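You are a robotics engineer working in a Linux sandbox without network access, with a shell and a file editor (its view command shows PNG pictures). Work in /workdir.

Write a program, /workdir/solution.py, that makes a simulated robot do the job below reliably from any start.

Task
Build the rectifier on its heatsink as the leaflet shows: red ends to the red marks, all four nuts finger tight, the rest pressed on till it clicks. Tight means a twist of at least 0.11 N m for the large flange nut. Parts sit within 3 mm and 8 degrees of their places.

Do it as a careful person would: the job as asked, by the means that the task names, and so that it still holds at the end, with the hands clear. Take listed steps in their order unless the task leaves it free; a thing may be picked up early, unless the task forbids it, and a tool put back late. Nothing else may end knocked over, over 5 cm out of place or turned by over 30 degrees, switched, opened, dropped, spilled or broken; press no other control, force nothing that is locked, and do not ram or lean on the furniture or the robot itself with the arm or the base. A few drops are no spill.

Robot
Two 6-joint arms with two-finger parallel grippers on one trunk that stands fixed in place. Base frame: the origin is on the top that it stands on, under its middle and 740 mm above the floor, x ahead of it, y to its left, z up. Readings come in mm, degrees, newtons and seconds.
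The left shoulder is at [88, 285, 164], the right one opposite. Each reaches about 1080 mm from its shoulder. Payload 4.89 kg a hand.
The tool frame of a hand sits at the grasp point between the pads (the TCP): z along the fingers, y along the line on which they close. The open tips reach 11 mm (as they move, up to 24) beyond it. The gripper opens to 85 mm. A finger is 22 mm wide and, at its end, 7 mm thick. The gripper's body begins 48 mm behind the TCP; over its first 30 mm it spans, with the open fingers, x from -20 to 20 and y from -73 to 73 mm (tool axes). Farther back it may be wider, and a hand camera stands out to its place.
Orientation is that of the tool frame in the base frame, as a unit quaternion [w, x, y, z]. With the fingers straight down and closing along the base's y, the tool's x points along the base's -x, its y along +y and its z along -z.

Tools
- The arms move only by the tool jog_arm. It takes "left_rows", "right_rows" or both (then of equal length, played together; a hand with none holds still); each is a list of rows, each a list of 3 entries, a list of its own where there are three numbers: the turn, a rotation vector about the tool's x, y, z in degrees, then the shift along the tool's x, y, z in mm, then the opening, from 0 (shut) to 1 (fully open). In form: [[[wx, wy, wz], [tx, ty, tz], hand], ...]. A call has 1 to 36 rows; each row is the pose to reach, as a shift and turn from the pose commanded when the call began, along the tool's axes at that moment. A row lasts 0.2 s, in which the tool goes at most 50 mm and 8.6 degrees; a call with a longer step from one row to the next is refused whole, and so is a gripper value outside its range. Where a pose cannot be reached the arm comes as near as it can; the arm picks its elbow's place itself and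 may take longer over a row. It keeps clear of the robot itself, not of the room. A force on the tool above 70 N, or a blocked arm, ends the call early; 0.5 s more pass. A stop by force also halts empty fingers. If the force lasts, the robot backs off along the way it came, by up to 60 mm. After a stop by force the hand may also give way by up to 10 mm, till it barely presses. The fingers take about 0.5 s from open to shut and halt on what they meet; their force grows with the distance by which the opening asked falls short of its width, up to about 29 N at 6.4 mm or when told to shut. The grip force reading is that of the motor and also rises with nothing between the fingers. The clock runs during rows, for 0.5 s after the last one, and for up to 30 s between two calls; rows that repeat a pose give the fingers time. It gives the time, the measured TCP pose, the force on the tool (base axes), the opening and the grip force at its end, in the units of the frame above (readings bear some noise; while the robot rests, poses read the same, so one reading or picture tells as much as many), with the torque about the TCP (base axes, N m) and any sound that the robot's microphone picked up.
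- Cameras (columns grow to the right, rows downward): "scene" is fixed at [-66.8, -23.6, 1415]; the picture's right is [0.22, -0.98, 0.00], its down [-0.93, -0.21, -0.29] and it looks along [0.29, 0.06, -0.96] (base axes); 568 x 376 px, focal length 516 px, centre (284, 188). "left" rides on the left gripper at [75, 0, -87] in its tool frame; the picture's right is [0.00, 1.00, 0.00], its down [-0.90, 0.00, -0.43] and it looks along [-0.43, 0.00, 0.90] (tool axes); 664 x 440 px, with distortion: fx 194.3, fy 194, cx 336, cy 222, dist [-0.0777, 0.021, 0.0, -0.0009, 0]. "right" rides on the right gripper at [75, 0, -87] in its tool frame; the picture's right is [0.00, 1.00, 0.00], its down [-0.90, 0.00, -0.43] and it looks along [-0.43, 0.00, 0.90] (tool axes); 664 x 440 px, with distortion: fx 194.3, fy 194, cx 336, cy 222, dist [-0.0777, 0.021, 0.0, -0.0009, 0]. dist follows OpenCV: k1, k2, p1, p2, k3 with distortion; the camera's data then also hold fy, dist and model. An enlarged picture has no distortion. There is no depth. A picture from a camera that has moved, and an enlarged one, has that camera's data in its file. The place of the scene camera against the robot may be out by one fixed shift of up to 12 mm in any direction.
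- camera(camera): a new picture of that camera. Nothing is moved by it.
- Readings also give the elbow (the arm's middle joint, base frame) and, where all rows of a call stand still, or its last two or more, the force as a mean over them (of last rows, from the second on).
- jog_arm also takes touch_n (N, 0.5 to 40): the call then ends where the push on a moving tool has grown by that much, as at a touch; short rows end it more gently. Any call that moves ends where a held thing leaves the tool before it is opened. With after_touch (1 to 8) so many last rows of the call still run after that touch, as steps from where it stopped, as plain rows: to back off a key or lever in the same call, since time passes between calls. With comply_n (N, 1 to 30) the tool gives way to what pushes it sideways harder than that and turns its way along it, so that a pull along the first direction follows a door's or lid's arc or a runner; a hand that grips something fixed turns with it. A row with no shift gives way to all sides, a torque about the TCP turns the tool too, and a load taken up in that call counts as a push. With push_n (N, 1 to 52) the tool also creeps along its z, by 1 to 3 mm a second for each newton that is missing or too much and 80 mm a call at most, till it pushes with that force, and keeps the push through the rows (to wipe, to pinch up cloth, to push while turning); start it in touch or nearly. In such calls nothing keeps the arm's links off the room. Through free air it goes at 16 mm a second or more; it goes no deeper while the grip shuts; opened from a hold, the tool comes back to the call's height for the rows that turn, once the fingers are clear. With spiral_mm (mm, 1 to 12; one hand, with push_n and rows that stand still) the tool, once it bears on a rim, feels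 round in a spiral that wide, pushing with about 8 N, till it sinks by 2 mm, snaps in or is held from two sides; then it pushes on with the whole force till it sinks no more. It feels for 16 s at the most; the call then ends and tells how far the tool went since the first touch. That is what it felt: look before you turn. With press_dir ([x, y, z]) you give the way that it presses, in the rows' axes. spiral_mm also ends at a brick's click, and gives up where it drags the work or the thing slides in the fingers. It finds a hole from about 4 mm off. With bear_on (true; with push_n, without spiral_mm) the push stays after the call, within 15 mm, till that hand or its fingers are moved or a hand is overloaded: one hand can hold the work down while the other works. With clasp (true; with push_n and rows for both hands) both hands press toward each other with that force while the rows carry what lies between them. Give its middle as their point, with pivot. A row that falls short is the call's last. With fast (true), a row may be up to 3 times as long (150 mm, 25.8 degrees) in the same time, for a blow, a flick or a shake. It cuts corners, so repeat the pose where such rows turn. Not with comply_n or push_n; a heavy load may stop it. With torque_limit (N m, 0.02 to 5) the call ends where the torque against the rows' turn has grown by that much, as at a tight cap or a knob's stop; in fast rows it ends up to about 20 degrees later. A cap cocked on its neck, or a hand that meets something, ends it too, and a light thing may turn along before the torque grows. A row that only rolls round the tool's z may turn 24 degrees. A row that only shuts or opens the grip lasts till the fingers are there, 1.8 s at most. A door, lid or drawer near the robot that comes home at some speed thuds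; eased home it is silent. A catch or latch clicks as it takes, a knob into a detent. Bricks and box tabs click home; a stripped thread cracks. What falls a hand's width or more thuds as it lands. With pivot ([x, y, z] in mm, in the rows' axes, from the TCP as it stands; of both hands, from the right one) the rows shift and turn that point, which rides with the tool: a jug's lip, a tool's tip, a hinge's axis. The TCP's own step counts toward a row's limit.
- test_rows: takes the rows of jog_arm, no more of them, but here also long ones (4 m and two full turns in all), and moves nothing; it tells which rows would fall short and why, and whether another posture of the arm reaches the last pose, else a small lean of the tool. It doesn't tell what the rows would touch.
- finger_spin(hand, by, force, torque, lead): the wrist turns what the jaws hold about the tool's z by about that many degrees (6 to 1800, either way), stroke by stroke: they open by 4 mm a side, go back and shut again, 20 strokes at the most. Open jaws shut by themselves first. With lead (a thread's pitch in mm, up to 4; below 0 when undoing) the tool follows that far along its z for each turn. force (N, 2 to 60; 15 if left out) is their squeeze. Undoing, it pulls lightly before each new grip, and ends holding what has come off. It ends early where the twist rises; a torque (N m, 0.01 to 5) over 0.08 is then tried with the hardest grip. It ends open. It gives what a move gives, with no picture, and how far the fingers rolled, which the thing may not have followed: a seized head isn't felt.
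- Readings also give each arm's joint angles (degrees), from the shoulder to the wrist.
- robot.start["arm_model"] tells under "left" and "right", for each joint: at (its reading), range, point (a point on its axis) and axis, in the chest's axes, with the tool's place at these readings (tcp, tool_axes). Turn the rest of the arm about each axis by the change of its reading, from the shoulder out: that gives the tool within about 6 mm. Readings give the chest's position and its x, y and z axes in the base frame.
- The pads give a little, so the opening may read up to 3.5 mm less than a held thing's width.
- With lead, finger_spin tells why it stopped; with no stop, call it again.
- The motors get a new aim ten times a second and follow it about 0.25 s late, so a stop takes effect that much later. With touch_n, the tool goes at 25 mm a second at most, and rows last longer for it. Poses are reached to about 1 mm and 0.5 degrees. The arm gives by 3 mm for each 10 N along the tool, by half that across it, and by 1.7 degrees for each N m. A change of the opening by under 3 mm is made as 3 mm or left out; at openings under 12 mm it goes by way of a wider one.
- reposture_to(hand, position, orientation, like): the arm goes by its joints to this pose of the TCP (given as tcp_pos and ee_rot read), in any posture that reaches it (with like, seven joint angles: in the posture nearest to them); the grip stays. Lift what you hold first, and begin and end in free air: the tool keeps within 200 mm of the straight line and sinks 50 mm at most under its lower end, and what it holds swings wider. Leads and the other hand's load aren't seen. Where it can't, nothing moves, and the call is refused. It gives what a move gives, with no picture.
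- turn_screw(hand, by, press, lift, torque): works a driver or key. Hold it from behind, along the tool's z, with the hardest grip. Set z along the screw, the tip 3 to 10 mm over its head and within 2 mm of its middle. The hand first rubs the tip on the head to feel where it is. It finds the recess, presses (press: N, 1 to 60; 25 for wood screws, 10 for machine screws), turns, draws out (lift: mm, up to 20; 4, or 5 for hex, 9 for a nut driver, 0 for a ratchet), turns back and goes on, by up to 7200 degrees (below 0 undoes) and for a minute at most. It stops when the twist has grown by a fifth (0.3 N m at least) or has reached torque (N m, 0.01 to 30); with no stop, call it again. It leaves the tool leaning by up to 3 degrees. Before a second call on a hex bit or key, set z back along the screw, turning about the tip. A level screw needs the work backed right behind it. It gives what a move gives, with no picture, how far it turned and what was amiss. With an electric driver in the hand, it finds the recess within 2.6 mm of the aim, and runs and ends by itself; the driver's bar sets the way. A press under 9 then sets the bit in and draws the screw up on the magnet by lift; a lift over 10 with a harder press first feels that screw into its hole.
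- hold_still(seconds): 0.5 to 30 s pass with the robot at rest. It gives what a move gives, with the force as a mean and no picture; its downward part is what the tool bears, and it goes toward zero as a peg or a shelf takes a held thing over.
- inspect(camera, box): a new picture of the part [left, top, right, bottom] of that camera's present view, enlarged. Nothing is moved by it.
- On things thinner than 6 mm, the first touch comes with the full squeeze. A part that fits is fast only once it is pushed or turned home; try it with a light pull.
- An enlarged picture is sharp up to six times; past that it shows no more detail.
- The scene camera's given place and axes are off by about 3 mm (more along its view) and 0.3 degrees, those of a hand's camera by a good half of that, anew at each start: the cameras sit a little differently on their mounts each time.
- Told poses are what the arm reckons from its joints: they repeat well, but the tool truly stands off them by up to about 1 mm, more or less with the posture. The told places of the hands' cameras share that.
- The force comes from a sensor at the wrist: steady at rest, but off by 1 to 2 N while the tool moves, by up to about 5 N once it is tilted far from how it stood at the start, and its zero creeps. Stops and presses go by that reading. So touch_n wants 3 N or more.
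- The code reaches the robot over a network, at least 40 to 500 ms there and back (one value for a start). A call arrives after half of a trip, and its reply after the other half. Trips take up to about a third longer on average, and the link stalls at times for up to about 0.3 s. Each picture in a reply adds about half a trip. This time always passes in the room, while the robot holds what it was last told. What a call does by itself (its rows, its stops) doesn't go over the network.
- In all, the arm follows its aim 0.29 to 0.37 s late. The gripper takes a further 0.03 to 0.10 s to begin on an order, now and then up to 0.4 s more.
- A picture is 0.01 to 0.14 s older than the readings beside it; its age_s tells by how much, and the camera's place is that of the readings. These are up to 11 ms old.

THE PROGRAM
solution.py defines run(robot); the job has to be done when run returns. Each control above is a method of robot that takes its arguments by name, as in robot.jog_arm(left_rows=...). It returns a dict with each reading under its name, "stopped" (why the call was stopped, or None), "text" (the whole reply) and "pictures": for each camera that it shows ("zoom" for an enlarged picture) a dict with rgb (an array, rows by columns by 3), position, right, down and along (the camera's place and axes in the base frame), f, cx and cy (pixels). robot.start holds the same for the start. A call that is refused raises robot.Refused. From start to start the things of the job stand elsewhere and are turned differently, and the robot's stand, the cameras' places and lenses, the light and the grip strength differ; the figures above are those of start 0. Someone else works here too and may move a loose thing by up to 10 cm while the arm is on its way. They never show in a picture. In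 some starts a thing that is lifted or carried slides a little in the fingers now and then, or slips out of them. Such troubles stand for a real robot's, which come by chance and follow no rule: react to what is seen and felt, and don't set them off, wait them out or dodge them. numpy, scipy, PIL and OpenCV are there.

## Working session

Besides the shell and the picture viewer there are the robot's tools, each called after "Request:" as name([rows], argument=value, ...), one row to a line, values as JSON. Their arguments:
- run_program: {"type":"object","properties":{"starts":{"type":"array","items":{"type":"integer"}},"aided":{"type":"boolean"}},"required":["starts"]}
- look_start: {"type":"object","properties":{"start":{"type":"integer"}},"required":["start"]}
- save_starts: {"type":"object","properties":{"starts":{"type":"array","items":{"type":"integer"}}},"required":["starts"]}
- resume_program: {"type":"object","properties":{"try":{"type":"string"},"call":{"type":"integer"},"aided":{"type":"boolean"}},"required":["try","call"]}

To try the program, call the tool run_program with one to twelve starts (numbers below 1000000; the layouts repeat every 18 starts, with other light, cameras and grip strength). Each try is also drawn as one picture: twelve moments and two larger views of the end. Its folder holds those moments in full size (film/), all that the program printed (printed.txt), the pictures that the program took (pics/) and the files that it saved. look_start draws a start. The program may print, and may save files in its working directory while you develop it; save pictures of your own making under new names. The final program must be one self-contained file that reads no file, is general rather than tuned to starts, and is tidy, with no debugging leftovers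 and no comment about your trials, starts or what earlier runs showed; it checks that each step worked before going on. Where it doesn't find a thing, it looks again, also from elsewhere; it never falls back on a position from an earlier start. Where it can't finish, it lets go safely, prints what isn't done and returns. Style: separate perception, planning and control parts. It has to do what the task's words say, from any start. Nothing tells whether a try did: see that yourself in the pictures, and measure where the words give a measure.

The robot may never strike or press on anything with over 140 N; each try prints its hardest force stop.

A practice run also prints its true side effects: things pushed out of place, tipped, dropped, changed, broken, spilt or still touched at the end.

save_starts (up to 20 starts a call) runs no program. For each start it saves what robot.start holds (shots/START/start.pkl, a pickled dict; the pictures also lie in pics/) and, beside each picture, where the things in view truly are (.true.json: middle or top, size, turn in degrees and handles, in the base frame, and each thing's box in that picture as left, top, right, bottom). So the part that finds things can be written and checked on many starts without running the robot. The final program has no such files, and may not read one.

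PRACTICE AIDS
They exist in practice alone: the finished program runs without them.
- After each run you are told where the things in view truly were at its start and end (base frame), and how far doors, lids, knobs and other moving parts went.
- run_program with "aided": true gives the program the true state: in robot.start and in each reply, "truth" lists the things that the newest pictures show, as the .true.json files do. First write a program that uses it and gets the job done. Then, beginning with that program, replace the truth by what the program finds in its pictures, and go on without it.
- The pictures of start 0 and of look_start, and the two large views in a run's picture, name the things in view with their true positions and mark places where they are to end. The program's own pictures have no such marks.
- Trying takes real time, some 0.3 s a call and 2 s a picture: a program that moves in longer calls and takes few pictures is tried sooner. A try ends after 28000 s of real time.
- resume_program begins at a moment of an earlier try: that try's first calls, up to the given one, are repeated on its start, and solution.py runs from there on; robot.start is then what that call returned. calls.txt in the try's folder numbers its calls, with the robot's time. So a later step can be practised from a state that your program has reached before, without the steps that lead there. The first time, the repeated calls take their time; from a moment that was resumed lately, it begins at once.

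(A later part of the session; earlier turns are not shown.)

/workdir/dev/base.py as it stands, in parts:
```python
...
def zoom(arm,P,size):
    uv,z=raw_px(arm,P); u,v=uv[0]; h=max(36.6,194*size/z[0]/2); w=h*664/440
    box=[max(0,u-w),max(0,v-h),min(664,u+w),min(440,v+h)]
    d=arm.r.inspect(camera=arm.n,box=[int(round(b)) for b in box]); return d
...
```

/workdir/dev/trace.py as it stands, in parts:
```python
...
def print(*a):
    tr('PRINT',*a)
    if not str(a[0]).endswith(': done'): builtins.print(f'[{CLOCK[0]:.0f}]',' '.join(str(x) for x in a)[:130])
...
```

Request:
run_program(starts=[198,199,200,201,202,203,204,205,206,207,208,209])

```text
start 198: the program ran to its end; ended at 1182 s after 337 calls; force stops 0; side effects: none; picture: runs/040_start198/film.png
truly, at the start (base frame, mm): red sleeved link middle [389.0, 455.0, 32.0], turned 129.0 degrees; black sleeved link middle [451.0, 250.0, 21.0], turned 94.0 degrees; diode module middle [186.0, 390.0, 18.0], turned -138.0 degrees; large flange nut middle [376.0, -82.0, 6.0], turned 52.0 degrees; large flange nut middle [113.0, 136.0, 6.0], turned 118.0 degrees; diode module middle [154.0, 227.0, 18.0], turned 63.0 degrees; large flange nut middle [409.0, -212.0, 6.0], turned 65.0 degrees; large flange nut middle [422.0, 71.0, 6.0], turned 23.0 degrees; terminal boot middle [243.0, -121.0, 14.0], turned -146.0 degrees; current sensor middle [211.0, -71.0, 9.0], turned 59.0 degrees; thermal switch middle [364.0, -161.0, 10.0], turned 39.0 degrees; snubber capacitor middle [121.0, -246.0, 13.0], turned -53.0 degrees; leaflet middle [623.0, 157.0, 133.0], turned -91.0 degrees; link rest middle [442.0, 376.0, 7.0], turned -101.0 degrees; finned heatsink middle [315.0, 125.0,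 33.0], turned -90.0 degrees; amp meter middle [330.0, -450.0, 12.0], turned -96.0 degrees
truly, at the end (base frame, mm): red sleeved link middle [295.0, 107.0, 93.0], turned -90.0 degrees; black sleeved link middle [335.0, 144.0, 93.0], turned 90.0 degrees; diode module middle [315.0, 161.0, 64.0], turned -90.0 degrees; large flange nut middle [335.0, 162.0, 81.0], turned -116.0 degrees; large flange nut middle [295.0, 161.0, 81.0], turned -54.0 degrees; diode module middle [315.0, 89.0, 64.0], turned -90.0 degrees; large flange nut middle [335.0, 89.0, 81.0], turned -146.0 degrees; large flange nut middle [295.0, 89.0, 81.0], turned 124.0 degrees; terminal boot middle [295.0, 40.0, 104.0], turned -90.0 degrees; current sensor middle [335.0, 211.0, 99.0], turned 90.0 degrees; thermal switch middle [350.0, 47.0, 56.0], turned 102.0 degrees; snubber capacitor middle [279.0, 203.0, 59.0], turned -90.0 degrees
first diode module: done
second diode module: the spot for the part is not free
second diode module: done
snubber capacitor: done
thermal switch: done
red link: done
black link: done
nut 1: done
nut 2: done
nut 3: done
nut 4: done
terminal boot: done
current sensor: done

start 199: the program ran to its end; ended at 1006 s after 335 calls; force stops 0; side effects: none; picture: runs/040_start199/film.png
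truly, at the start (base frame, mm): red sleeved link middle [450.0, 380.0, 21.0], turned -165.0 degrees; black sleeved link middle [460.0, 41.0, 21.0], turned -52.0 degrees; diode module middle [164.0, -39.0, 18.0], turned 166.0 degrees; large flange nut middle [316.0, -302.0, 6.0], turned 135.0 degrees; large flange nut middle [383.0, -271.0, 6.0], turned 64.0 degrees; diode module middle [273.0, 334.0, 18.0], turned -24.0 degrees; large flange nut middle [308.0, 171.0, 6.0], turned 85.0 degrees; large flange nut middle [476.0, -224.0, 6.0], turned 20.0 degrees; terminal boot middle [357.0, -179.0, 14.0], turned -108.0 degrees; current sensor middle [159.0, -273.0, 9.0], turned -101.0 degrees; thermal switch middle [264.0, -257.0, 10.0], turned -146.0 degrees; snubber capacitor middle [217.0, -295.0, 13.0], turned -173.0 degrees; leaflet middle [629.0, 3.0, 133.0], turned -90.0 degrees; link rest middle [410.0, 260.0, 7.0], turned -90.0 degrees
truly, at the end (base frame, mm): red sleeved link middle [294.0, 8.0, 93.0], turned -90.0 degrees; black sleeved link middle [335.0, 44.0, 93.0], turned 90.0 degrees; diode module middle [315.0, 61.0, 64.0], turned -90.0 degrees; large flange nut middle [335.0, 61.0, 81.0], turned -54.0 degrees; large flange nut middle [295.0, -11.0, 81.0], turned 155.0 degrees; diode module middle [315.0, -11.0, 64.0], turned -89.0 degrees; large flange nut middle [335.0, -10.0, 81.0], turned -61.0 degrees; large flange nut middle [295.0, 62.0, 81.0], turned 178.0 degrees; terminal boot middle [294.0, -59.0, 104.0], turned -90.0 degrees; current sensor middle [335.0, 110.0, 99.0], turned -90.0 degrees; thermal switch middle [350.0, -53.0, 56.0], turned -58.0 degrees; snubber capacitor middle [279.0, 103.0, 59.0], turned 90.0 degrees
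first diode module: done
second diode module: done
snubber capacitor: done
thermal switch: done
red link: the part has left the fingers
red link: done
black link: done
nut 1: done
nut 2: done
nut 3: done
nut 4: done
terminal boot: done
current sensor: done

start 200: the program ran to its end; ended at 980 s after 284 calls; force stops 0; side effects: none; picture: runs/040_start200/film.png
truly, at the start (base frame, mm): red sleeved link middle [226.0, 363.0, 21.0], turned -14.0 degrees; black sleeved link middle [489.0, 233.0, 21.0], turned -98.0 degrees; diode module middle [125.0, 74.0, 18.0], turned 143.0 degrees; large flange nut middle [214.0, -190.0, 6.0], turned 172.0 degrees; large flange nut middle [316.0, 195.0, 6.0], turned 67.0 degrees; diode module middle [280.0, 285.0, 18.0], turned -90.0 degrees; large flange nut middle [265.0, -117.0, 6.0], turned 43.0 degrees; terminal boot middle [421.0, -164.0, 14.0], turned 169.0 degrees; current sensor middle [153.0, -276.0, 9.0], turned 46.0 degrees; thermal switch middle [492.0, -69.0, 10.0], turned 3.0 degrees; snubber capacitor middle [466.0, -16.0, 13.0], turned -128.0 degrees; leaflet middle [629.0, 25.0, 133.0], turned -90.0 degrees; amp meter middle [330.0, -550.0, 12.0], turned -96.0 degrees; vent grille middle [415.0, -600.0, 8.0], turned -87.0 degrees; link rest middle [410.0, 260.0, 7.0], turned -90.0 degrees; finned heatsink middle [315.0, 25.0, 33.0], turned -90.0 degrees
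truly, at the end (base frame, mm): red sleeved link middle [295.0, 7.0, 93.0], turned -90.0 degrees; black sleeved link middle [335.0, 43.0, 93.0], turned 90.0 degrees; diode module middle [315.0, 61.0, 64.0], turned -90.0 degrees; large flange nut middle [334.0, 61.0, 81.0], turned -118.0 degrees; diode module middle [315.0, -11.0, 64.0], turned -90.0 degrees; terminal boot middle [295.0, -60.0, 104.0], turned 91.0 degrees; current sensor middle [335.0, 109.0, 99.0], turned 90.0 degrees; thermal switch middle [350.0, -53.0, 56.0], turned 64.0 degrees; snubber capacitor middle [279.0, 103.0, 59.0], turned 90.0 degrees
first diode module: done
second diode module: done
snubber capacitor: done
thermal switch: done
red link: done
black link: done
nut 1: done
nut 2: done
nut 3: done
nut 4: done
terminal boot: done
current sensor: done

start 201: the program ran to its end; ended at 1117 s after 320 calls; force stops 0; side effects: none; picture: runs/040_start201/film.png
truly, at the start (base frame, mm): red sleeved link middle [155.0, 137.0, 21.0], turned -1.0 degrees; black sleeved link middle [449.0, 289.0, 21.0], turned -167.0 degrees; diode module middle [113.0, 36.0, 18.0], turned 6.0 degrees; large flange nut middle [288.0, -310.0, 6.0], turned -113.0 degrees; large flange nut middle [497.0, -157.0, 6.0], turned -21.0 degrees; diode module middle [111.0, 236.0, 18.0], turned -175.0 degrees; large flange nut middle [359.0, -245.0, 6.0], turned 110.0 degrees; large flange nut middle [477.0, -80.0, 6.0], turned 178.0 degrees; terminal boot middle [390.0, -291.0, 14.0], turned -167.0 degrees; current sensor middle [435.0, -127.0, 9.0], turned 74.0 degrees; thermal switch middle [431.0, -185.0, 10.0], turned -158.0 degrees; snubber capacitor middle [197.0, -105.0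, 13.0], turned -57.0 degrees; leaflet middle [629.0, -75.0, 133.0], turned -90.0 degrees; amp meter middle [330.0, -650.0, 12.0], turned -96.0 degrees; link rest middle [410.0, 160.0, 7.0], turned -90.0 degrees; vent grille middle [415.0, -700.0, 8.0], turned -87.0 degrees
truly, at the end (base frame, mm): red sleeved link middle [295.0, -94.0, 93.0], turned -90.0 degrees; black sleeved link middle [335.0, -57.0, 93.0], turned 90.0 degrees; diode module middle [315.0, -39.0, 64.0], turned -90.0 degrees; large flange nut middle [335.0, -112.0, 81.0], turned 11.0 degrees; large flange nut middle [295.0, -111.0, 81.0], turned 153.0 degrees; diode module middle [315.0, -111.0, 64.0], turned -90.0 degrees; large flange nut middle [295.0, -39.0, 81.0], turned -114.0 degrees; large flange nut middle [335.0, -39.0, 81.0], turned 7.0 degrees; terminal boot middle [296.0, -161.0, 104.0], turned 90.0 degrees; current sensor middle [334.0, 10.0, 99.0], turned 90.0 degrees; thermal switch middle [350.0, -153.0, 56.0], turned -158.0 degrees; snubber capacitor middle [279.0, 3.0, 59.0], turned -90.0 degrees
first diode module: done
second diode module: done
snubber capacitor: done
thermal switch: done
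red link: done
black link: done
nut 1: done
nut 2: done
nut 3: done
nut 4: done
terminal boot: done
current sensor: done

start 202: the program ran to its end; ended at 1086 s after 348 calls; force stops 0; side effects: none; picture: runs/040_start202/film.png
truly, at the start (base frame, mm): red sleeved link middle [267.0, 536.0, 21.0], turned -7.0 degrees; black sleeved link middle [456.0, 261.0, 21.0], turned 71.0 degrees; diode module middle [188.0, 409.0, 18.0], turned -130.0 degrees; large flange nut middle [254.0, 27.0, 6.0], turned -47.0 degrees; large flange nut middle [416.0, 68.0, 6.0], turned -144.0 degrees; diode module middle [145.0, 187.0, 18.0], turned 89.0 degrees; large flange nut middle [418.0, 351.0, 6.0], turned 178.0 degrees; large flange nut middle [343.0, 39.0, 6.0], turned -23.0 degrees; terminal boot middle [407.0, 2.0, 14.0], turned 162.0 degrees; current sensor middle [209.0, -109.0, 9.0], turned -125.0 degrees; thermal switch middle [462.0, 92.0, 10.0], turned -50.0 degrees; snubber capacitor middle [170.0, 89.0, 13.0], turned -20.0 degrees; link rest middle [410.0, 460.0, 7.0], turned -90.0 degrees; finned heatsink middle [315.0, 225.0, 33.0], turned -90.0 degrees; leaflet middle [629.0, 225.0, 133.0], turned -90.0 degrees
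truly, at the end (base frame, mm): red sleeved link middle [296.0, 206.0, 93.0], turned -90.0 degrees; black sleeved link middle [335.0, 243.0, 93.0], turned 90.0 degrees; diode module middle [315.0, 261.0, 64.0], turned -90.0 degrees; large flange nut middle [335.0, 260.0, 81.0], turned 152.0 degrees; large flange nut middle [335.0, 188.0, 81.0], turned 2.0 degrees; diode module middle [315.0, 189.0, 64.0], turned -91.0 degrees; large flange nut middle [295.0, 189.0, 81.0], turned -83.0 degrees; large flange nut middle [295.0, 261.0, 81.0], turned 179.0 degrees; terminal boot middle [296.0, 140.0, 104.0], turned 91.0 degrees; current sensor middle [335.0, 310.0, 99.0], turned 90.0 degrees; thermal switch middle [350.0, 147.0, 56.0], turned -47.0 degrees; snubber capacitor middle [279.0, 303.0, 59.0], turned -90.0 degrees
first diode module: done
second diode module: the spot for the part is not free
second diode module: done
snubber capacitor: done
thermal switch: done
red link: the red sleeved link has moved
red link: done
black link: done
nut 1: done
nut 2: done
nut 3: done
nut 4: done
terminal boot: done
current sensor: done

start 203: the program ran to its end; ended at 1046 s after 343 calls; force stops 0; side effects: none; picture: runs/040_start203/film.png
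truly, at the start (base frame, mm): red sleeved link middle [150.0, 120.0, 21.0], turned -88.0 degrees; black sleeved link middle [439.0, 288.0, 11.0], turned 8.0 degrees; diode module middle [229.0, 417.0, 18.0], turned 25.0 degrees; large flange nut middle [90.0, 68.0, 6.0], turned -120.0 degrees; large flange nut middle [481.0, -37.0, 6.0], turned 81.0 degrees; diode module middle [178.0, 282.0, 18.0], turned 18.0 degrees; large flange nut middle [242.0, -9.0, 6.0], turned -146.0 degrees; large flange nut middle [483.0, 128.0, 6.0], turned -61.0 degrees; terminal boot middle [278.0, -99.0, 14.0], turned 88.0 degrees; current sensor middle [376.0, -51.0, 9.0], turned 31.0 degrees; thermal switch middle [278.0, -262.0, 10.0], turned -71.0 degrees; snubber capacitor middle [141.0, -63.0, 13.0], turned 171.0 degrees; leaflet middle [629.0, 125.0, 133.0], turned -90.0 degrees; link rest middle [417.0, 380.0, 7.0], turned -103.0 degrees; finned heatsink middle [315.0, 125.0, 33.0], turned -90.0 degrees
truly, at the end (base frame, mm): red sleeved link middle [295.0, 107.0, 93.0], turned -90.0 degrees; black sleeved link middle [335.0, 143.0, 93.0], turned 90.0 degrees; diode module middle [315.0, 161.0, 64.0], turned -89.0 degrees; large flange nut middle [335.0, 89.0, 81.0], turned 5.0 degrees; large flange nut middle [295.0, 88.0, 81.0], turned -143.0 degrees; diode module middle [315.0, 89.0, 64.0], turned -89.0 degrees; large flange nut middle [295.0, 160.0, 81.0], turned -61.0 degrees; large flange nut middle [335.0, 161.0, 81.0], turned 59.0 degrees; terminal boot middle [295.0, 40.0, 104.0], turned 90.0 degrees; current sensor middle [334.0, 209.0, 99.0], turned 91.0 degrees; thermal switch middle [350.0, 47.0, 56.0], turned -41.0 degrees; snubber capacitor middle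 [279.0, 203.0, 59.0], turned 90.0 degrees
first diode module: done
second diode module: done
snubber capacitor: done
thermal switch: done
red link: done
black link: the part has left the fingers
black link: done
nut 1: done
nut 2: done
nut 3: done
nut 4: done
terminal boot: done
current sensor: done

start 204: the program ran to its end; ended at 1008 s after 301 calls; force stops 0; side effects: none; picture: runs/040_start204/film.png
truly, at the start (base frame, mm): red sleeved link middle [486.0, 219.0, 21.0], turned 97.0 degrees; black sleeved link middle [400.0, 288.0, 21.0], turned -87.0 degrees; diode module middle [98.0, 221.0, 18.0], turned 53.0 degrees; large flange nut middle [285.0, -302.0, 6.0], turned 63.0 degrees; diode module middle [463.0, -77.0, 18.0], turned 163.0 degrees; large flange nut middle [484.0, -168.0, 6.0], turned -5.0 degrees; large flange nut middle [221.0, -127.0, 6.0], turned 44.0 degrees; terminal boot middle [486.0, -208.0, 14.0], turned -135.0 degrees; current sensor middle [186.0, -368.0, 9.0], turned 180.0 degrees; thermal switch middle [260.0, -255.0, 10.0], turned -107.0 degrees; snubber capacitor middle [412.0, -289.0, 13.0], turned 13.0 degrees; leaflet middle [619.0, -88.0, 133.0], turned -90.0 degrees; finned heatsink middle [315.0, -75.0, 33.0], turned -90.0 degrees; link rest middle [410.0, 160.0, 7.0], turned -90.0 degrees; vent grille middle [415.0, -700.0, 8.0], turned -87.0 degrees; amp meter middle [330.0, -650.0, 12.0], turned -96.0 degrees
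truly, at the end (base frame, mm): red sleeved link middle [295.0, -93.0, 93.0], turned -89.0 degrees; black sleeved link middle [335.0, -56.0, 93.0], turned 90.0 degrees; diode module middle [315.0, -111.0, 64.0], turned -89.0 degrees; large flange nut middle [295.0, -39.0, 81.0], turned -174.0 degrees; diode module middle [315.0, -39.0, 64.0], turned -90.0 degrees; large flange nut middle [335.0, -39.0, 81.0], turned -144.0 degrees; large flange nut middle [335.0, -110.0, 81.0], turned -86.0 degrees; terminal boot middle [296.0, -160.0, 104.0], turned -90.0 degrees; current sensor middle [334.0, 11.0, 99.0], turned -90.0 degrees; thermal switch middle [350.0, -153.0, 56.0], turned -76.0 degrees; snubber capacitor middle [279.0, 3.0, 59.0], turned 90.0 degrees
first diode module: done
second diode module: done
snubber capacitor: done
thermal switch: done
red link: done
black link: done
nut 1: done
nut 2: done
nut 3: done
nut 4: done
terminal boot: done
current sensor: done

start 205: the program ran to its end; ended at 1046 s after 376 calls; force stops 0; side effects: none; picture: runs/040_start205/film.png
truly, at the start (base frame, mm): red sleeved link middle [52.0, 139.0, 21.0], turned 97.0 degrees; black sleeved link middle [312.0, 422.0, 21.0], turned -65.0 degrees; diode module middle [357.0, 148.0, 18.0], turned -126.0 degrees; diode module middle [198.0, 422.0, 18.0], turned 159.0 degrees; large flange nut middle [202.0, 203.0, 6.0], turned -170.0 degrees; large flange nut middle [144.0, -242.0, 6.0], turned 80.0 degrees; terminal boot middle [202.0, -168.0, 14.0], turned -94.0 degrees; current sensor middle [368.0, -11.0, 9.0], turned -6.0 degrees; snubber capacitor middle [255.0, -186.0, 13.0], turned -59.0 degrees; leaflet middle [529.0, 25.0,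 133.0], turned -90.0 degrees; link rest middle [263.0, 289.0, 7.0], turned -77.0 degrees; finned heatsink middle [215.0, 25.0, 33.0], turned -90.0 degrees
truly, at the end (base frame, mm): red sleeved link middle [195.0, 7.0, 93.0], turned -90.0 degrees; black sleeved link middle [234.0, 44.0, 93.0], turned 90.0 degrees; diode module middle [215.0, -10.0, 64.0], turned -90.0 degrees; diode module middle [215.0, 62.0, 64.0], turned -90.0 degrees; large flange nut middle [235.0, 62.0, 81.0], turned -24.0 degrees; terminal boot middle [196.0, -59.0, 104.0], turned -90.0 degrees; current sensor middle [234.0, 111.0, 99.0], turned -90.0 degrees; snubber capacitor middle [179.0, 104.0, 59.0], turned 90.0 degrees
first diode module: done
second diode module: done
snubber capacitor: done
thermal switch: done
red link: the part has left the fingers
red link: it does not go over the studs
red link: the part has left the fingers
red link: done
black link: done
nut 1: done
nut 2: done
nut 3: done
nut 4: done
terminal boot: done
current sensor: done

start 206: the program ran to its end; ended at 1060 s after 338 calls; force stops 0; side effects: none; picture: runs/040_start206/film.png
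truly, at the start (base frame, mm): red sleeved link middle [244.0, 656.0, 21.0], turned -38.0 degrees; black sleeved link middle [496.0, 630.0, 21.0], turned 1.0 degrees; diode module middle [446.0, 298.0, 18.0], turned 78.0 degrees; large flange nut middle [269.0, 517.0, 6.0], turned -16.0 degrees; large flange nut middle [117.0, 100.0, 6.0], turned 70.0 degrees; diode module middle [442.0, 432.0, 18.0], turned -167.0 degrees; large flange nut middle [275.0, 11.0, 6.0], turned 25.0 degrees; large flange nut middle [300.0, 114.0, 6.0], turned -128.0 degrees; terminal boot middle [411.0, 182.0, 14.0], turned -178.0 degrees; current sensor middle [126.0, 303.0, 9.0], turned -126.0 degrees; thermal switch middle [324.0, -32.0, 10.0], turned 83.0 degrees; snubber capacitor middle [438.0, 118.0, 13.0], turned -165.0 degrees; finned heatsink middle [315.0, 325.0, 33.0], turned -90.0 degrees; link rest middle [410.0, 560.0, 7.0], turned -90.0 degrees; leaflet middle [617.0, 304.0, 133.0], turned -89.0 degrees
truly, at the end (base frame, mm): red sleeved link middle [296.0, 307.0, 93.0], turned -90.0 degrees; black sleeved link middle [335.0, 344.0, 93.0], turned 90.0 degrees; diode module middle [315.0, 361.0, 64.0], turned -90.0 degrees; large flange nut middle [335.0, 289.0, 81.0], turned 68.0 degrees; large flange nut middle [335.0, 361.0, 81.0], turned -53.0 degrees; diode module middle [315.0, 289.0, 64.0], turned -90.0 degrees; large flange nut middle [295.0, 361.0, 81.0], turned -146.0 degrees; large flange nut middle [295.0, 289.0, 81.0], turned 9.0 degrees; terminal boot middle [296.0, 240.0, 104.0], turned 90.0 degrees; current sensor middle [335.0, 411.0, 99.0], turned -90.0 degrees; thermal switch middle [350.0, 247.0, 56.0], turned 55.0 degrees; snubber capacitor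 middle [279.0, 403.0, 59.0], turned -90.0 degrees
first diode module: done
second diode module: done
snubber capacitor: done
thermal switch: done
red link: done
black link: done
nut 1: done
nut 2: done
nut 3: done
nut 4: done
terminal boot: done
current sensor: done

start 207: the program ran to its end; ended at 1129 s after 345 calls; force stops 0; side effects: none; picture: runs/040_start207/film.png
truly, at the start (base frame, mm): red sleeved link middle [240.0, 461.0, 30.0], turned 4.0 degrees; black sleeved link middle [454.0, 605.0, 21.0], turned -175.0 degrees; diode module middle [312.0, 630.0, 18.0], turned 74.0 degrees; large flange nut middle [393.0, 358.0, 6.0], turned -109.0 degrees; large flange nut middle [-13.0, 119.0, 6.0], turned -25.0 degrees; diode module middle [123.0, 535.0, 18.0], turned 90.0 degrees; large flange nut middle [65.0, 217.0, 6.0], turned 7.0 degrees; large flange nut middle [202.0, -65.0, 6.0], turned 23.0 degrees; terminal boot middle [399.0, 280.0, 14.0], turned 64.0 degrees; current sensor middle [98.0, 282.0, 9.0], turned -95.0 degrees; thermal switch middle [183.0, 111.0, 10.0], turned -168.0 degrees; snubber capacitor middle [252.0, 81.0, 13.0], turned 177.0 degrees; leaflet middle [576.0, 343.0, 133.0], turned -91.0 degrees; finned heatsink middle [265.0, 275.0, 33.0], turned -90.0 degrees
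truly, at the end (base frame, mm): red sleeved link middle [246.0, 256.0, 93.0], turned -90.0 degrees; black sleeved link middle [285.0, 293.0, 93.0], turned 90.0 degrees; diode module middle [265.0, 239.0, 64.0], turned -89.0 degrees; large flange nut middle [285.0, 311.0, 81.0], turned 35.0 degrees; diode module middle [265.0, 311.0, 64.0], turned -90.0 degrees; terminal boot middle [246.0, 190.0, 104.0], turned 90.0 degrees; current sensor middle [285.0, 360.0, 99.0], turned -90.0 degrees; snubber capacitor middle [229.0, 353.0, 59.0], turned -90.0 degrees
first diode module: done
second diode module: done
snubber capacitor: done
thermal switch: done
red link: done
black link: done
nut 1: done
nut 2: done
nut 3: done
nut 4: done
terminal boot: done
current sensor: done

start 208: the program ran to its end; ended at 1052 s after 332 calls; force stops 0; side effects: none; picture: runs/040_start208/film.png
truly, at the start (base frame, mm): red sleeved link middle [178.0, 293.0, 21.0], turned 0.0 degrees; black sleeved link middle [421.0, 340.0, 21.0], turned 167.0 degrees; diode module middle [414.0, 164.0, 18.0], turned -88.0 degrees; large flange nut middle [312.0, -156.0, 6.0], turned -114.0 degrees; large flange nut middle [172.0, -118.0, 6.0], turned 30.0 degrees; diode module middle [390.0, 432.0, 18.0], turned -88.0 degrees; large flange nut middle [449.0, -107.0, 6.0], turned 113.0 degrees; large flange nut middle [491.0, -331.0, 6.0], turned -115.0 degrees; terminal boot middle [217.0, -244.0, 14.0], turned -100.0 degrees; current sensor middle [332.0, -286.0, 9.0], turned 151.0 degrees; thermal switch middle [402.0, -152.0, 10.0], turned -97.0 degrees; snubber capacitor middle [454.0, -231.0, 13.0], turned 106.0 degrees; leaflet middle [613.0, 32.0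, 133.0], turned -92.0 degrees; finned heatsink middle [315.0, 25.0, 33.0], turned -90.0 degrees; amp meter middle [330.0, -550.0, 12.0], turned -96.0 degrees; vent grille middle [415.0, -600.0, 8.0], turned -87.0 degrees
truly, at the end (base frame, mm): red sleeved link middle [294.0, 8.0, 93.0], turned -90.0 degrees; black sleeved link middle [335.0, 44.0, 93.0], turned 90.0 degrees; diode module middle [315.0, -10.0, 64.0], turned -90.0 degrees; large flange nut middle [335.0, 61.0, 81.0], turned 26.0 degrees; large flange nut middle [295.0, -10.0, 81.0], turned 153.0 degrees; diode module middle [315.0, 62.0, 64.0], turned -90.0 degrees; large flange nut middle [335.0, -10.0, 81.0], turned -86.0 degrees; large flange nut middle [295.0, 62.0, 81.0], turned 128.0 degrees; terminal boot middle [295.0, -59.0, 104.0], turned -90.0 degrees; current sensor middle [335.0, 111.0, 99.0], turned 89.0 degrees; thermal switch middle [350.0, -52.0, 56.0], turned -37.0 degrees; snubber capacitor middle [279.0, 104.0, 59.0], turned 90.0 degrees
first diode module: done
second diode module: done
snubber capacitor: done
thermal switch: done
red link: done
black link: done
nut 1: done
nut 2: done
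nut 3: done
nut 4: done
terminal boot: done
current sensor: the part has left the fingers
current sensor: done

start 209: the program ran to its end; ended at 989 s after 294 calls; force stops 0; side effects: none; picture: runs/040_start209/film.png
truly, at the start (base frame, mm): red sleeved link middle [262.0, 223.0, 21.0], turned 165.0 degrees; black sleeved link middle [520.0, 236.0, 21.0], turned 124.0 degrees; diode module middle [157.0, -105.0, 18.0], turned -49.0 degrees; large flange nut middle [374.0, -232.0, 6.0], turned 84.0 degrees; large flange nut middle [425.0, -92.0, 6.0], turned 115.0 degrees; diode module middle [228.0, 107.0, 18.0], turned 60.0 degrees; large flange nut middle [431.0, -247.0, 6.0], turned -36.0 degrees; large flange nut middle [206.0, -313.0, 6.0], turned -4.0 degrees; terminal boot middle [268.0, -335.0, 14.0], turned 177.0 degrees; current sensor middle [432.0, -3.0, 9.0], turned -82.0 degrees; thermal switch middle [391.0, -281.0, 10.0], turned -163.0 degrees; snubber capacitor middle [477.0, -220.0, 13.0], turned 165.0 degrees; leaflet middle [629.0, -75.0, 133.0], turned -90.0 degrees; link rest middle [410.0, 160.0, 7.0], turned -90.0 degrees; amp meter middle [330.0, -650.0, 12.0], turned -96.0 degrees; vent grille middle [415.0, -700.0, 8.0], turned -87.0 degrees
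truly, at the end (base frame, mm): red sleeved link middle [294.0, -93.0, 93.0], turned -90.0 degrees; black sleeved link middle [335.0, -56.0, 93.0], turned 90.0 degrees; diode module middle [315.0, -110.0, 64.0], turned -90.0 degrees; large flange nut middle [335.0, -38.0, 81.0], turned -116.0 degrees; large flange nut middle [295.0, -110.0, 81.0], turned -83.0 degrees; diode module middle [315.0, -38.0, 64.0], turned -90.0 degrees; large flange nut middle [295.0, -38.0, 81.0], turned 93.0 degrees; terminal boot middle [294.0, -160.0, 104.0], turned 90.0 degrees; current sensor middle [334.0, 11.0, 99.0], turned 89.0 degrees; thermal switch middle [350.0, -152.0, 56.0], turned -133.0 degrees; snubber capacitor middle [279.0, 4.0, 59.0], turned -90.0 degrees
first diode module: done
second diode module: done
snubber capacitor: done
thermal switch: done
red link: done
black link: done
nut 1: done
nut 2: done
nut 3: done
nut 4: done
terminal boot: done
current sensor: done
```

View /workdir/runs/040_start205/film.png

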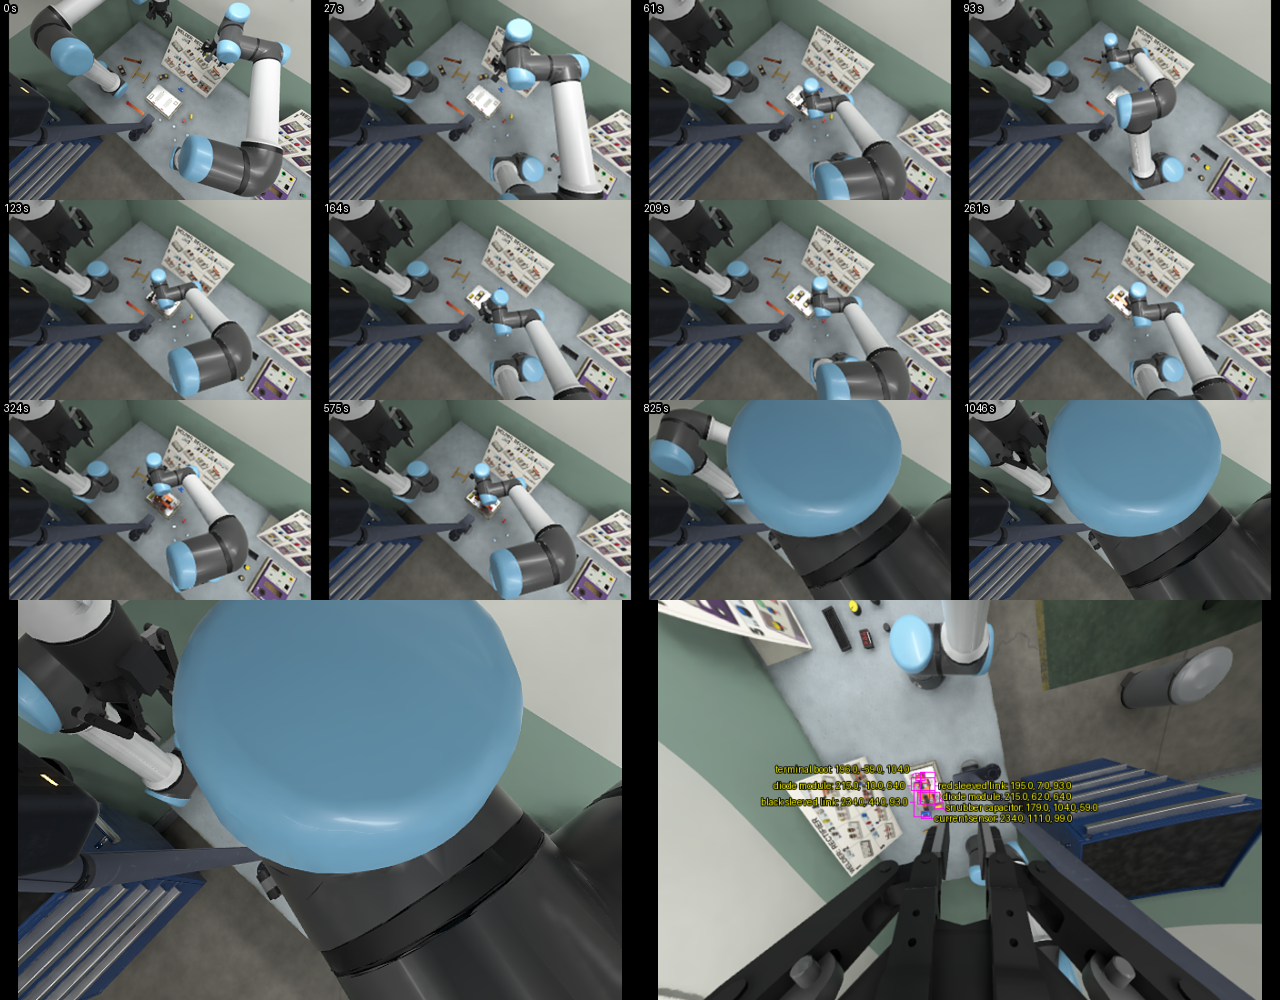

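```bash
cd /workdir && ls runs/040_start205 runs/040_start205/film | head -40; ls runs/040_start205/pics | tail -4; tail -30 runs/040_start205/calls.txt | cut -c1-220
```

```text
runs/040_start205:
calls.txt
film
film.png
pics
printed.txt
solution.py

runs/040_start205/film:
00_0s.png
01_27s.png
02_61s.png
03_93s.png
04_123s.png
05_164s.png
06_209s.png
07_261s.png
08_324s.png
09_575s.png
10_825s.png
11_1046s.png
410_zoom.json
410_zoom.png
412_zoom.json
412_zoom.png
347 998.6 s jog_arm
348 998.8 s inspect
349 999.4 s inspect
350 1000.4 s jog_arm
351 1000.6 s inspect
352 1002.0 s jog_arm
353 1002.9 s jog_arm
354 1013.6 s jog_arm
355 1014.8 s jog_arm
356 1016.1 s jog_arm
357 1020.3 s jog_arm
358 1020.5 s inspect
359 1021.8 s jog_arm
360 1022.0 s inspect
361 1023.2 s jog_arm
362 1024.9 s jog_arm
363 1026.7 s jog_arm
364 1028.0 s jog_arm
365 1028.2 s inspect
366 1032.1 s jog_arm
367 1032.2 s inspect
368 1033.0 s inspect
369 1034.0 s jog_arm
370 1034.2 s inspect
371 1035.5 s jog_arm
372 1036.5 s jog_arm
373 1040.0 s jog_arm
374 1041.1 s jog_arm
375 1042.3 s jog_arm
376 1045.8 s jog_arm
```

```bash
cd /workdir && python3 - <<'E'
import glob,cv2,numpy as np
ims=[]
for s in (200,204,205,207):
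    fs=sorted(glob.glob(f'runs/040_start{s}/pics/*zoom.png'))
    row=[]
    for f in fs[-4:-2][:1]+fs[-1:]:
        im=cv2.imread(f); k=min(640/im.shape[1],400/im.shape[0]); im=cv2.resize(im,None,fx=k,fy=k,interpolation=cv2.INTER_AREA)
        c=np.zeros((400,640,3),np.uint8); c[:im.shape[0],:im.shape[1]]=im
        cv2.putText(c,f'{s} {f.split("/")[-1]}',(5,20),0,0.6,(0,255,255),2); row.append(c)
    ims.append(np.hstack(row))
cv2.imwrite('v/a.png',np.vstack(ims))
E
```

```text
(no output)
```

View /workdir/v/a.png

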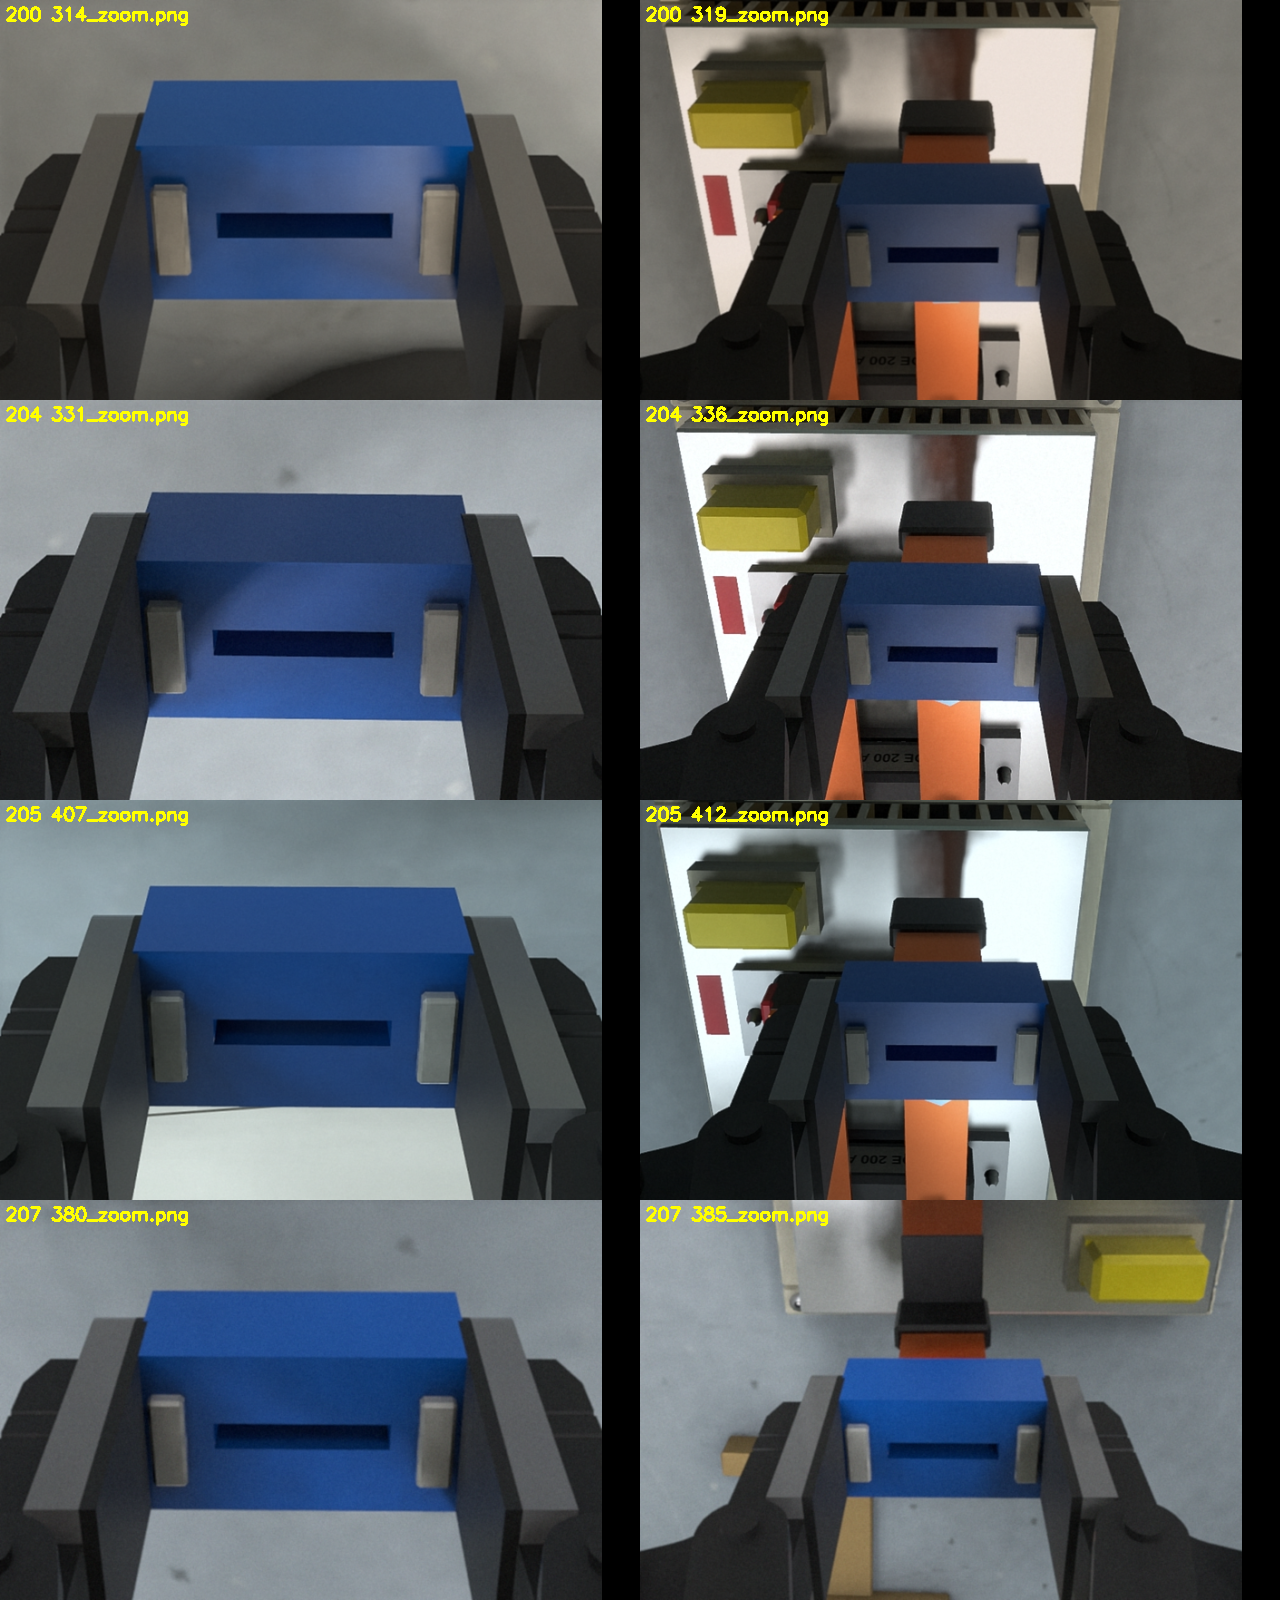

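```bash
cd /workdir && python3 - <<'E'
import glob,cv2,numpy as np
ims=[]
for s in (200,204,205,207):
    fs=sorted(glob.glob(f'runs/040_start{s}/pics/*zoom.png'))
    f=fs[-3]
    im=cv2.imread(f); k=min(700/im.shape[1],560/im.shape[0]); im=cv2.resize(im,None,fx=k,fy=k,interpolation=cv2.INTER_AREA)
    c=np.zeros((560,700,3),np.uint8); c[:im.shape[0],:im.shape[1]]=im
    cv2.putText(c,f'{s} {f.split("/")[-1]}',(5,20),0,0.6,(0,255,255),2); ims.append(c)
    print([x.split('/')[-1] for x in fs[-9:]])
cv2.imwrite('v/a.png',np.vstack([np.hstack(ims[:2]),np.hstack(ims[2:])]))
E
```

```text
['296_zoom.png', '297_zoom.png', '299_zoom.png', '307_zoom.png', '309_zoom.png', '314_zoom.png', '316_zoom.png', '317_zoom.png', '319_zoom.png']
['309_zoom.png', '311_zoom.png', '316_zoom.png', '323_zoom.png', '326_zoom.png', '331_zoom.png', '333_zoom.png', '334_zoom.png', '336_zoom.png']
['390_zoom.png', '391_zoom.png', '393_zoom.png', '400_zoom.png', '402_zoom.png', '407_zoom.png', '409_zoom.png', '410_zoom.png', '412_zoom.png']
['359_zoom.png', '361_zoom.png', '366_zoom.png', '373_zoom.png', '375_zoom.png', '380_zoom.png', '382_zoom.png', '383_zoom.png', '385_zoom.png']
```

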